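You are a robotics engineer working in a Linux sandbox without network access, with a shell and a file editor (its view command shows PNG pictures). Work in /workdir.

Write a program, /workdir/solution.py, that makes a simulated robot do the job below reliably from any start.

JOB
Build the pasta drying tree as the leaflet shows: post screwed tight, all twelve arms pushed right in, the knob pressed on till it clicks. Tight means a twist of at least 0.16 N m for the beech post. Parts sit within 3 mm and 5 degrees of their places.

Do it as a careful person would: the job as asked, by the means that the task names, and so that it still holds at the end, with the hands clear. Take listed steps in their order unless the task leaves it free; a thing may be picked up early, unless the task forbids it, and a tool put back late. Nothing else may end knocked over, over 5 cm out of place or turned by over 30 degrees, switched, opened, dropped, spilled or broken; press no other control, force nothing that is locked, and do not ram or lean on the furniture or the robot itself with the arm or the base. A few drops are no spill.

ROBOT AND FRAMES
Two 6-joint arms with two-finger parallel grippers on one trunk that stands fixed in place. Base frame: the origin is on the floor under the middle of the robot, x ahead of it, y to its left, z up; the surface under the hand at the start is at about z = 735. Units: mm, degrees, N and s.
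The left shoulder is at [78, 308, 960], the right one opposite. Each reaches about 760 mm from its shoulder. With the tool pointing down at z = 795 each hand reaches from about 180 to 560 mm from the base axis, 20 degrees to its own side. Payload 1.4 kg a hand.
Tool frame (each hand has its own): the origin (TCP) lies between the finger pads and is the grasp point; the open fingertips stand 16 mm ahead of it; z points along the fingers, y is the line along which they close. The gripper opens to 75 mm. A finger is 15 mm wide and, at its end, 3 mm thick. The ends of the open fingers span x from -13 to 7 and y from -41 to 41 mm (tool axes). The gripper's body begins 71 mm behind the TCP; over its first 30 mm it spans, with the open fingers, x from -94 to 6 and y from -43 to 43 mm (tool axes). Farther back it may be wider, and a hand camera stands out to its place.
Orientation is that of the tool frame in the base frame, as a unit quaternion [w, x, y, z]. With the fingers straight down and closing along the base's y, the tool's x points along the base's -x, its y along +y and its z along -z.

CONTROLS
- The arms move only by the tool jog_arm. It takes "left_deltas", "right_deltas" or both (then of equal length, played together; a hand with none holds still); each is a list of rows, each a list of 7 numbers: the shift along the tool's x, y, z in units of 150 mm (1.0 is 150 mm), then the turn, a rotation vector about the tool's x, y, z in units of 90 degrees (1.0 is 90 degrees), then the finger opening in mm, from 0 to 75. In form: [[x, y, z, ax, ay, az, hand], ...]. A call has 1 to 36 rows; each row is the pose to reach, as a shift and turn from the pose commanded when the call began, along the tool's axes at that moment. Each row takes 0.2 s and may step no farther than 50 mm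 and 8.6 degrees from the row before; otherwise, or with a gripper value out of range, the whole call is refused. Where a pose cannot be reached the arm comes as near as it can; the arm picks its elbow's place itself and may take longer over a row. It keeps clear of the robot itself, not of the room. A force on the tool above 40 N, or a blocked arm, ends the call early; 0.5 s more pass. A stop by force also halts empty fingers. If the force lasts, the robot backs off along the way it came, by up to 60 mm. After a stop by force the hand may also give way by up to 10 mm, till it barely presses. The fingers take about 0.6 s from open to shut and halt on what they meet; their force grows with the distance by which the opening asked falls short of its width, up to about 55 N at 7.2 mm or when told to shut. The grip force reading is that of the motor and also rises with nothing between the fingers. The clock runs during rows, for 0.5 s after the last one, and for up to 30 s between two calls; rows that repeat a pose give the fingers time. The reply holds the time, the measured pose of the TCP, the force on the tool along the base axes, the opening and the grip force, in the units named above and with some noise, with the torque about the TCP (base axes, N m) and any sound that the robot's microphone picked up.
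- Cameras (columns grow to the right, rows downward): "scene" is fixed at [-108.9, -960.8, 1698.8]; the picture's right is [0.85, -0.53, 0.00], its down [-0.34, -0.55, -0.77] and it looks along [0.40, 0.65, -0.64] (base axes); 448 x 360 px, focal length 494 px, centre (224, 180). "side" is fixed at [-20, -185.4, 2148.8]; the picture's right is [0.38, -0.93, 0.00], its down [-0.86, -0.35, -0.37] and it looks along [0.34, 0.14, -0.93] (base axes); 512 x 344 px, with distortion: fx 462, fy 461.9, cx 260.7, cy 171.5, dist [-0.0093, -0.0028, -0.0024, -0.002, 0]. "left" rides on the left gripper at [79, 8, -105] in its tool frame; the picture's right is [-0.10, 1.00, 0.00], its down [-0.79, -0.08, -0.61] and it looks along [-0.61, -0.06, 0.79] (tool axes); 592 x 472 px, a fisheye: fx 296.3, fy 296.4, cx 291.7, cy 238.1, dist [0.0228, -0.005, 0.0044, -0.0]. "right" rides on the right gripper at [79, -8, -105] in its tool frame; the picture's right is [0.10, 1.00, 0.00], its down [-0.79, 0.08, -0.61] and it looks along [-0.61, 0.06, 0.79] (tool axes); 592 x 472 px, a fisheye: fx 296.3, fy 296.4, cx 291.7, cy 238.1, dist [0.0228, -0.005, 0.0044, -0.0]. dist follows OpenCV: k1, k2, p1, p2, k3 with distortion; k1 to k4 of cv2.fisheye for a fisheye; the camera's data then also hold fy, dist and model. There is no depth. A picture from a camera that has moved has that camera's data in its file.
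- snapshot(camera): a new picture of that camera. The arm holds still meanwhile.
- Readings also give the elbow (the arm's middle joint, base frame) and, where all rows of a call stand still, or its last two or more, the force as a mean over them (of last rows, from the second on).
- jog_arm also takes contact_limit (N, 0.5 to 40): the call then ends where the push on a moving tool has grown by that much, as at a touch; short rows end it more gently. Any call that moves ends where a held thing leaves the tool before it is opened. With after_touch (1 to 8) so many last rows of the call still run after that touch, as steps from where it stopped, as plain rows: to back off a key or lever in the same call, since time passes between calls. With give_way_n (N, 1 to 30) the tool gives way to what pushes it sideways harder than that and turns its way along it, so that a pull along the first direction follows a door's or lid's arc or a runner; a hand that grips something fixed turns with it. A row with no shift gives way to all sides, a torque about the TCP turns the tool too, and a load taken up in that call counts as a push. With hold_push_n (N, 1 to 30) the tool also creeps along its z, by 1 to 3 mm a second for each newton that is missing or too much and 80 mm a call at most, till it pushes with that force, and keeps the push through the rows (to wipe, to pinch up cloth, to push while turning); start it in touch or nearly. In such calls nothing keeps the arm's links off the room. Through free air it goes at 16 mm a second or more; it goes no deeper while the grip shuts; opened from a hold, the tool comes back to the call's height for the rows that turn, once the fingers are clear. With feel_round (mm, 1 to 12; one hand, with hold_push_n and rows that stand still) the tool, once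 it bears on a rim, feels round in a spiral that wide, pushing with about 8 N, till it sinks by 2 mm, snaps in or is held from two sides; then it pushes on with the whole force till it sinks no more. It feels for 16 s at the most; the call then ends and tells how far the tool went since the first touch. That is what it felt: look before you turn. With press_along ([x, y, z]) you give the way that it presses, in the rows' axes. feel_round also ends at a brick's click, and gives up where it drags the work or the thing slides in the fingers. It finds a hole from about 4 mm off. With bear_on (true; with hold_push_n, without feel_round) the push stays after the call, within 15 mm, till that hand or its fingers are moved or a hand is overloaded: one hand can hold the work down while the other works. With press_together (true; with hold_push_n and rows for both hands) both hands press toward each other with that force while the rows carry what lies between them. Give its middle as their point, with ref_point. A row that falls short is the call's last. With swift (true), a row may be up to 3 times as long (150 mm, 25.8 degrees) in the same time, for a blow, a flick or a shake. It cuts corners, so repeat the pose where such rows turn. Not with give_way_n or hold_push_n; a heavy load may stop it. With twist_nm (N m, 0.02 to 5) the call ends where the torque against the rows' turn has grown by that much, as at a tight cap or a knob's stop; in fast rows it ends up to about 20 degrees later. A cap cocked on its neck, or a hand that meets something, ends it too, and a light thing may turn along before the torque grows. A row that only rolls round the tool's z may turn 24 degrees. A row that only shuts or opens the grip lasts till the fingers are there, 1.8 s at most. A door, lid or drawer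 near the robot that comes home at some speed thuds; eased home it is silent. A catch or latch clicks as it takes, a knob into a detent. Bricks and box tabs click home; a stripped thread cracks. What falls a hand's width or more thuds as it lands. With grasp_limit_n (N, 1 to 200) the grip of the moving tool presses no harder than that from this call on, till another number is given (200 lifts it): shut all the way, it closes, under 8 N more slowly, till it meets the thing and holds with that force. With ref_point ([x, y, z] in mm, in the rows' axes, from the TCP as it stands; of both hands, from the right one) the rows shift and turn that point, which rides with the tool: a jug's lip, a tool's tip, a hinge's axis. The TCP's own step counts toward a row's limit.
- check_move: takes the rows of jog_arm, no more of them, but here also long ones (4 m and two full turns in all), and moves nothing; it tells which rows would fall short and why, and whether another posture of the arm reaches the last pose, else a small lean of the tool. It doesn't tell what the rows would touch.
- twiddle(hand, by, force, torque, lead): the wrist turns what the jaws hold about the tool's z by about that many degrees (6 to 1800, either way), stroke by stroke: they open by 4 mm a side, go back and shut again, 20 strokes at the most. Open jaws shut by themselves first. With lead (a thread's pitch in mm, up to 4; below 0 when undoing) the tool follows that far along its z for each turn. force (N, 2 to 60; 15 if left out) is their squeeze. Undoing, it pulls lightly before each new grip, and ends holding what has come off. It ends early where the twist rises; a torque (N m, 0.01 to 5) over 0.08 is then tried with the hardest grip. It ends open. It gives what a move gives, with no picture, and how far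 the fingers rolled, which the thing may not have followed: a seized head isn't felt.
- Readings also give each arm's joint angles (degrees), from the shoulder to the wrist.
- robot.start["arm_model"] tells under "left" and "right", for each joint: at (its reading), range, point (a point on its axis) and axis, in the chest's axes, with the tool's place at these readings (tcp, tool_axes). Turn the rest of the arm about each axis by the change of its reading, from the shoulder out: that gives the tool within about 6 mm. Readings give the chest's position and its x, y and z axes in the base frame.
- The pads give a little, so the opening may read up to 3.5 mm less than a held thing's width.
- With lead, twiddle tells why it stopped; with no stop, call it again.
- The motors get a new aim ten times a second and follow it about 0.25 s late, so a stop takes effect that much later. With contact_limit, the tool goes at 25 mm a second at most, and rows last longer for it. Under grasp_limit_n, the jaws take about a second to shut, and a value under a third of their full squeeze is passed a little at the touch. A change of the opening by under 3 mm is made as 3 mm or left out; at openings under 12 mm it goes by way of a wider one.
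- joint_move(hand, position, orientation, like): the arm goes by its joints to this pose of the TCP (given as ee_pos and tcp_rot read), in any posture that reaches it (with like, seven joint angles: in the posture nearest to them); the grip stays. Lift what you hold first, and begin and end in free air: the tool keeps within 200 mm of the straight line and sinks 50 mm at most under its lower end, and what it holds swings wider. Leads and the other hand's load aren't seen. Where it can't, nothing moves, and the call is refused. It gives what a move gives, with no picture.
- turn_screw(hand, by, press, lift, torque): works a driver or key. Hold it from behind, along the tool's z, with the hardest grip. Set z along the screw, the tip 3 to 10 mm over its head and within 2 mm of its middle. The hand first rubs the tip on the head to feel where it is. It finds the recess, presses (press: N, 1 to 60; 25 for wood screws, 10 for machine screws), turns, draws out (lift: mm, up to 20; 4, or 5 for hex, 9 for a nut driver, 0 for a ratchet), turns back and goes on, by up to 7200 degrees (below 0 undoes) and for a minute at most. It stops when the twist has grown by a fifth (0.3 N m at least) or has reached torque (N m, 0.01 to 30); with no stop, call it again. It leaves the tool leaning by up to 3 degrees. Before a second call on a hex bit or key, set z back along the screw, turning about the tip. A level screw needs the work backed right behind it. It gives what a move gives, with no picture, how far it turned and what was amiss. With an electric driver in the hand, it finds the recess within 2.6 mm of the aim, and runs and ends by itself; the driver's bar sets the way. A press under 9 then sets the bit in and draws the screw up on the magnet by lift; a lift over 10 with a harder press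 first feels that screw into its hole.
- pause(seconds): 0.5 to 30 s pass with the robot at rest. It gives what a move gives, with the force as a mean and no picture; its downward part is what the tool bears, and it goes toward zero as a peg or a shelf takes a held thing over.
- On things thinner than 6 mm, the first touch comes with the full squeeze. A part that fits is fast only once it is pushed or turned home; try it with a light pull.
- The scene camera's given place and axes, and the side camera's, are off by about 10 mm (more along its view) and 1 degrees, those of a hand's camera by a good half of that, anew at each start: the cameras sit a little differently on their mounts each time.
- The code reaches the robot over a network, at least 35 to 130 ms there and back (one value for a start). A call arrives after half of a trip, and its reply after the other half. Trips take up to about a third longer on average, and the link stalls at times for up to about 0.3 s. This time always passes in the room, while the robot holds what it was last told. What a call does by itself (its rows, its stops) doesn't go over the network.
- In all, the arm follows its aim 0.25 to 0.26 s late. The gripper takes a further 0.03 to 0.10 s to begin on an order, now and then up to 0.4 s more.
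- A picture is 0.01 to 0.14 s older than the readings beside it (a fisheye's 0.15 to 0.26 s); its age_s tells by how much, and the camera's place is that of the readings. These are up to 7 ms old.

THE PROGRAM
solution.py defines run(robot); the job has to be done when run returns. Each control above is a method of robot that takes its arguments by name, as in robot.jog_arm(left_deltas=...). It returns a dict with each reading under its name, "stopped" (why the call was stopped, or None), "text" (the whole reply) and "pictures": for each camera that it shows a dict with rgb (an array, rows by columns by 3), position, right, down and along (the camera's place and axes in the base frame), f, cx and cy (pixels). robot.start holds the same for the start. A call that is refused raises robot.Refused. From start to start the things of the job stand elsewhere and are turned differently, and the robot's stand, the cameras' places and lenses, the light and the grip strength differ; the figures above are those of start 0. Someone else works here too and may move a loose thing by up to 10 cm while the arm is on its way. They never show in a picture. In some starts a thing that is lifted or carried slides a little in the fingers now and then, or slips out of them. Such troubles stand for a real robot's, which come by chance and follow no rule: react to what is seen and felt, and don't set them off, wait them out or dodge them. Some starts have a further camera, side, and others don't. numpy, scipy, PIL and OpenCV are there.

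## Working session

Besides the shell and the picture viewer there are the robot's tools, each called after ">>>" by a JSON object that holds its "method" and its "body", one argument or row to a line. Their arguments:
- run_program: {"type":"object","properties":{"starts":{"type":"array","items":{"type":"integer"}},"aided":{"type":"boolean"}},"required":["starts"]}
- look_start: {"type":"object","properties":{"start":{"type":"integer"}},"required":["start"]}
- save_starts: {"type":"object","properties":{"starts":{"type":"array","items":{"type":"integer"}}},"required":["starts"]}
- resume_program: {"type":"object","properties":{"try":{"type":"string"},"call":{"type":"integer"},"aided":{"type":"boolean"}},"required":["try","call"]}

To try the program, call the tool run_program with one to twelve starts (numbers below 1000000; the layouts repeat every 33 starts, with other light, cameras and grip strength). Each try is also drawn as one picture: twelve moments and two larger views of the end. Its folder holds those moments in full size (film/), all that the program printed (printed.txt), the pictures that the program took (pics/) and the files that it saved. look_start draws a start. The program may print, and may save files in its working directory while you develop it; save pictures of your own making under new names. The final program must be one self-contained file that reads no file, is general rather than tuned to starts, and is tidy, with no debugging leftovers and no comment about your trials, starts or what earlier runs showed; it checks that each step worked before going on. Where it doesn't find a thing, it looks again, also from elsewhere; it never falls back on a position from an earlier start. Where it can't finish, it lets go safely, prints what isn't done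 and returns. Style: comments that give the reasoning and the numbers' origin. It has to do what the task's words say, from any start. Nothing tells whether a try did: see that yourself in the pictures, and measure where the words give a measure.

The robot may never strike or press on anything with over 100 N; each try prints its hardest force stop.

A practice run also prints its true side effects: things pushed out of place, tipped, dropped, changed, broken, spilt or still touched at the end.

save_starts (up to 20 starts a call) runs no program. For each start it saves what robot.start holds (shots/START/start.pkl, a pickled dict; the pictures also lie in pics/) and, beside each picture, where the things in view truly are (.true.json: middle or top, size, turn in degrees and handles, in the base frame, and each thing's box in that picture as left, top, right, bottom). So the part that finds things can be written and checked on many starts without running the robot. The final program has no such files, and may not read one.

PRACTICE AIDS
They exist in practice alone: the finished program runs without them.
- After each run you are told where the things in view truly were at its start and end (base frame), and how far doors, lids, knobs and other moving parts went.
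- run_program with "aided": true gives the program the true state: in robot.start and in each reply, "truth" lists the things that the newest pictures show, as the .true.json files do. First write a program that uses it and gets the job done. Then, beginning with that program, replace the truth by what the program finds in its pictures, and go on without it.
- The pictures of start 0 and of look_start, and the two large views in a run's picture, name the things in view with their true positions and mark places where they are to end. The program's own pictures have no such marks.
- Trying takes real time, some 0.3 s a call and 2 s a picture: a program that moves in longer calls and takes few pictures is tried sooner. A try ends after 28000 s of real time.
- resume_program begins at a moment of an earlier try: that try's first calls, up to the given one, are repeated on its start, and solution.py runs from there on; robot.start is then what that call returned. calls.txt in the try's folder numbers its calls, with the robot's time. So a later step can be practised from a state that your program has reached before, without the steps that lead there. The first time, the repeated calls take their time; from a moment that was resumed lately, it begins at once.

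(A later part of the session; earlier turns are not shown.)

View /tmp/ends.png

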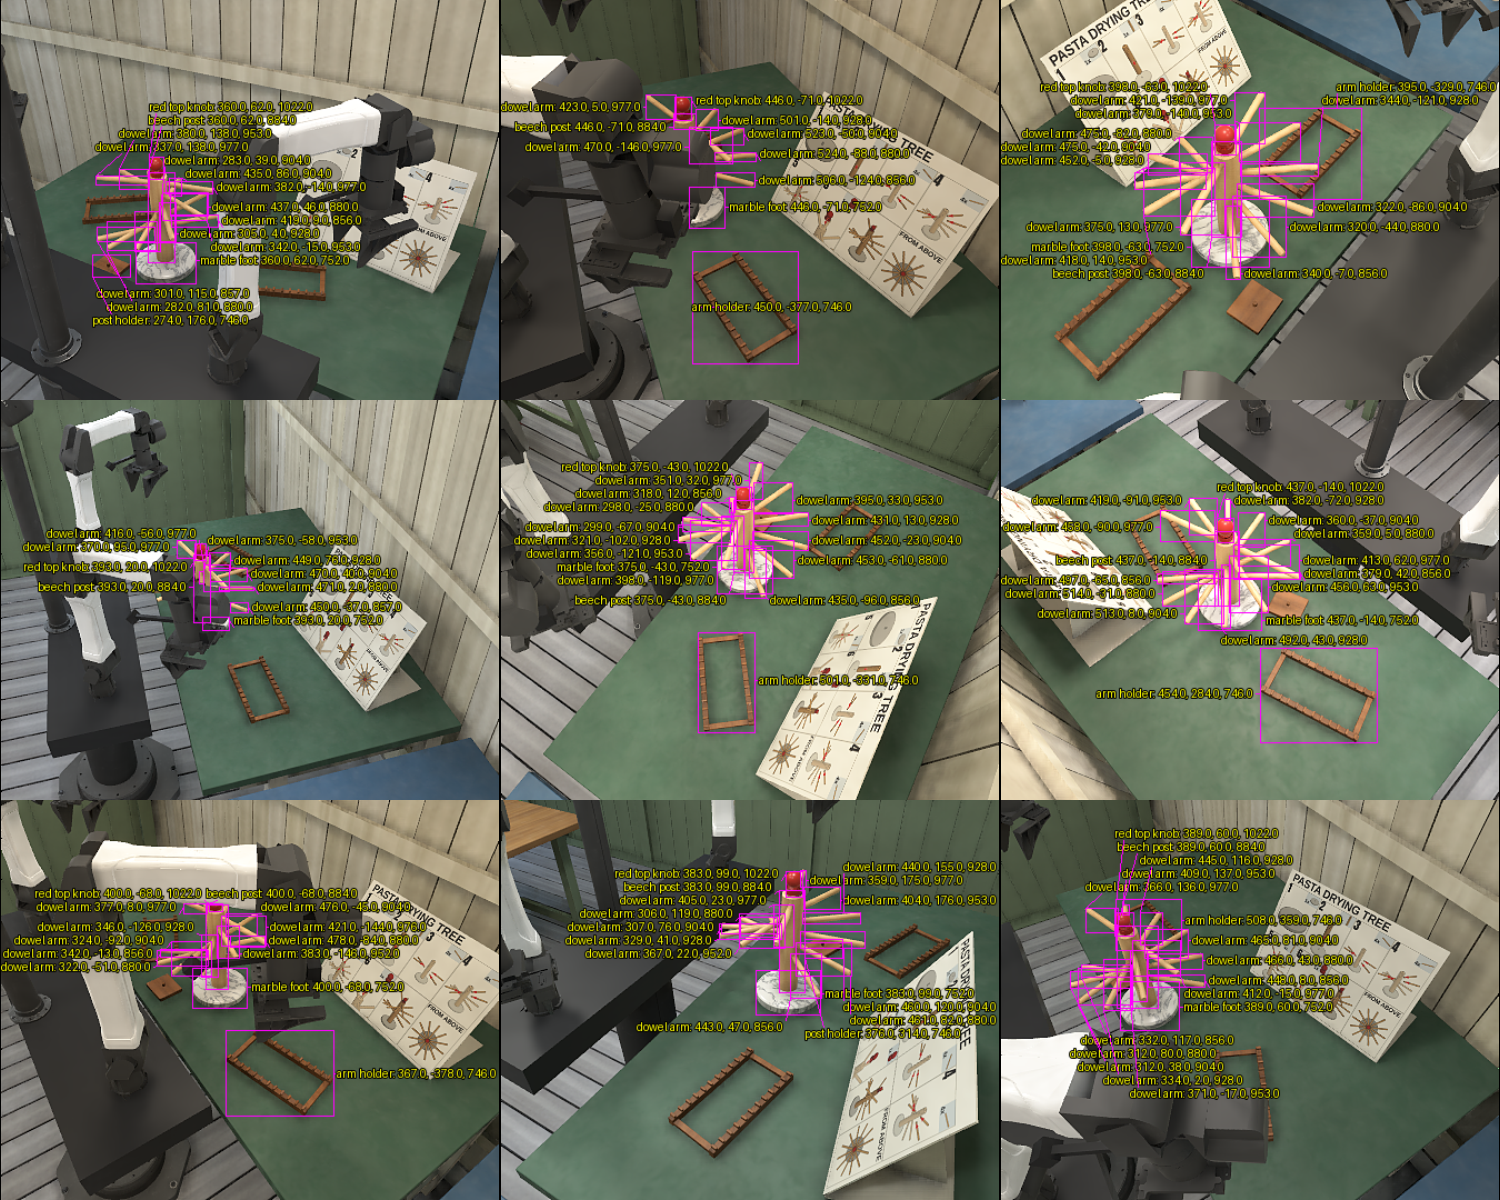

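View /workdir/runs/033_start128/film.png

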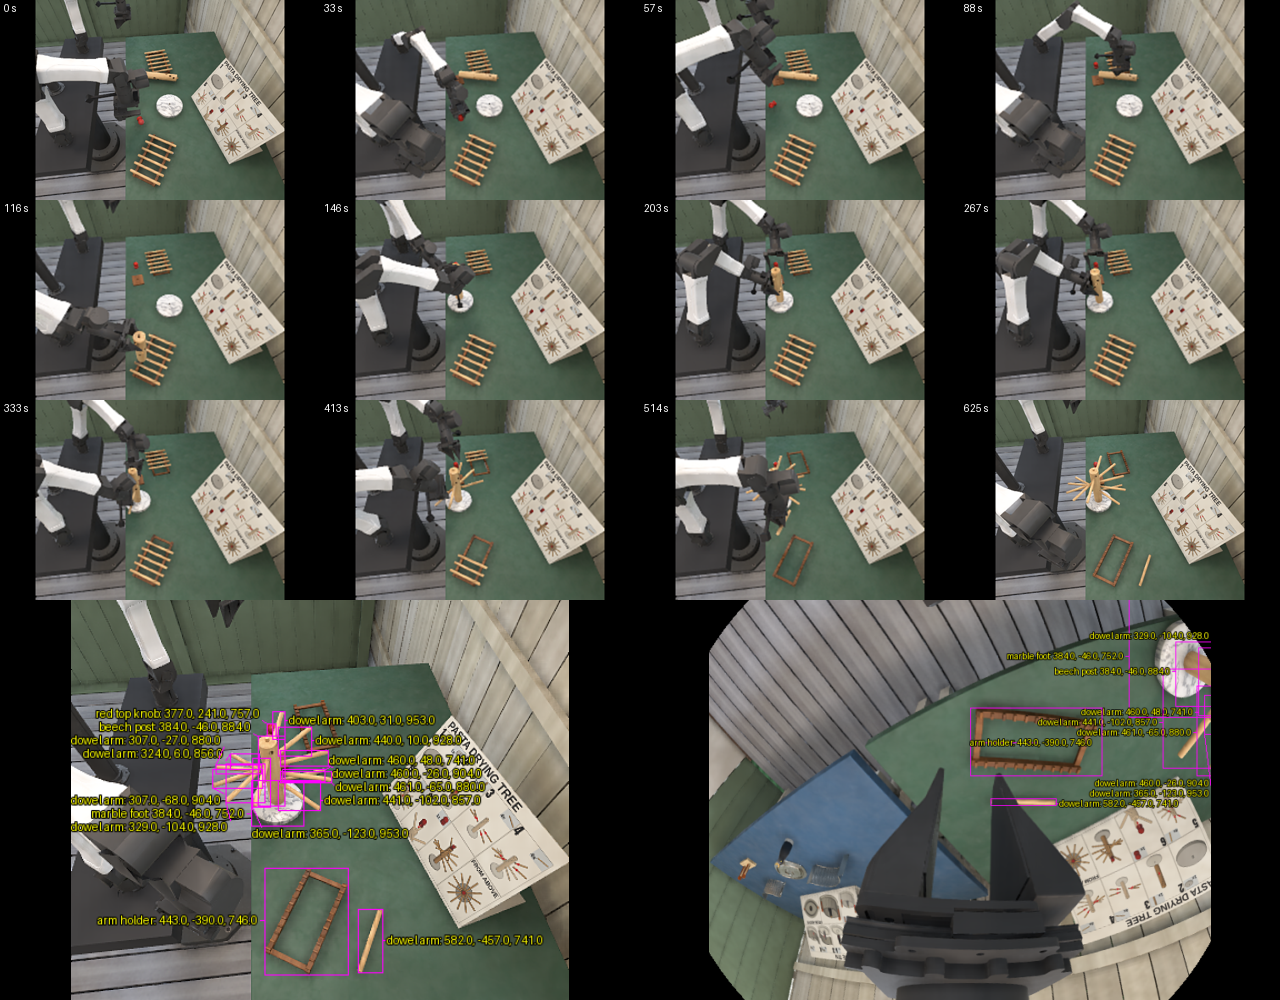

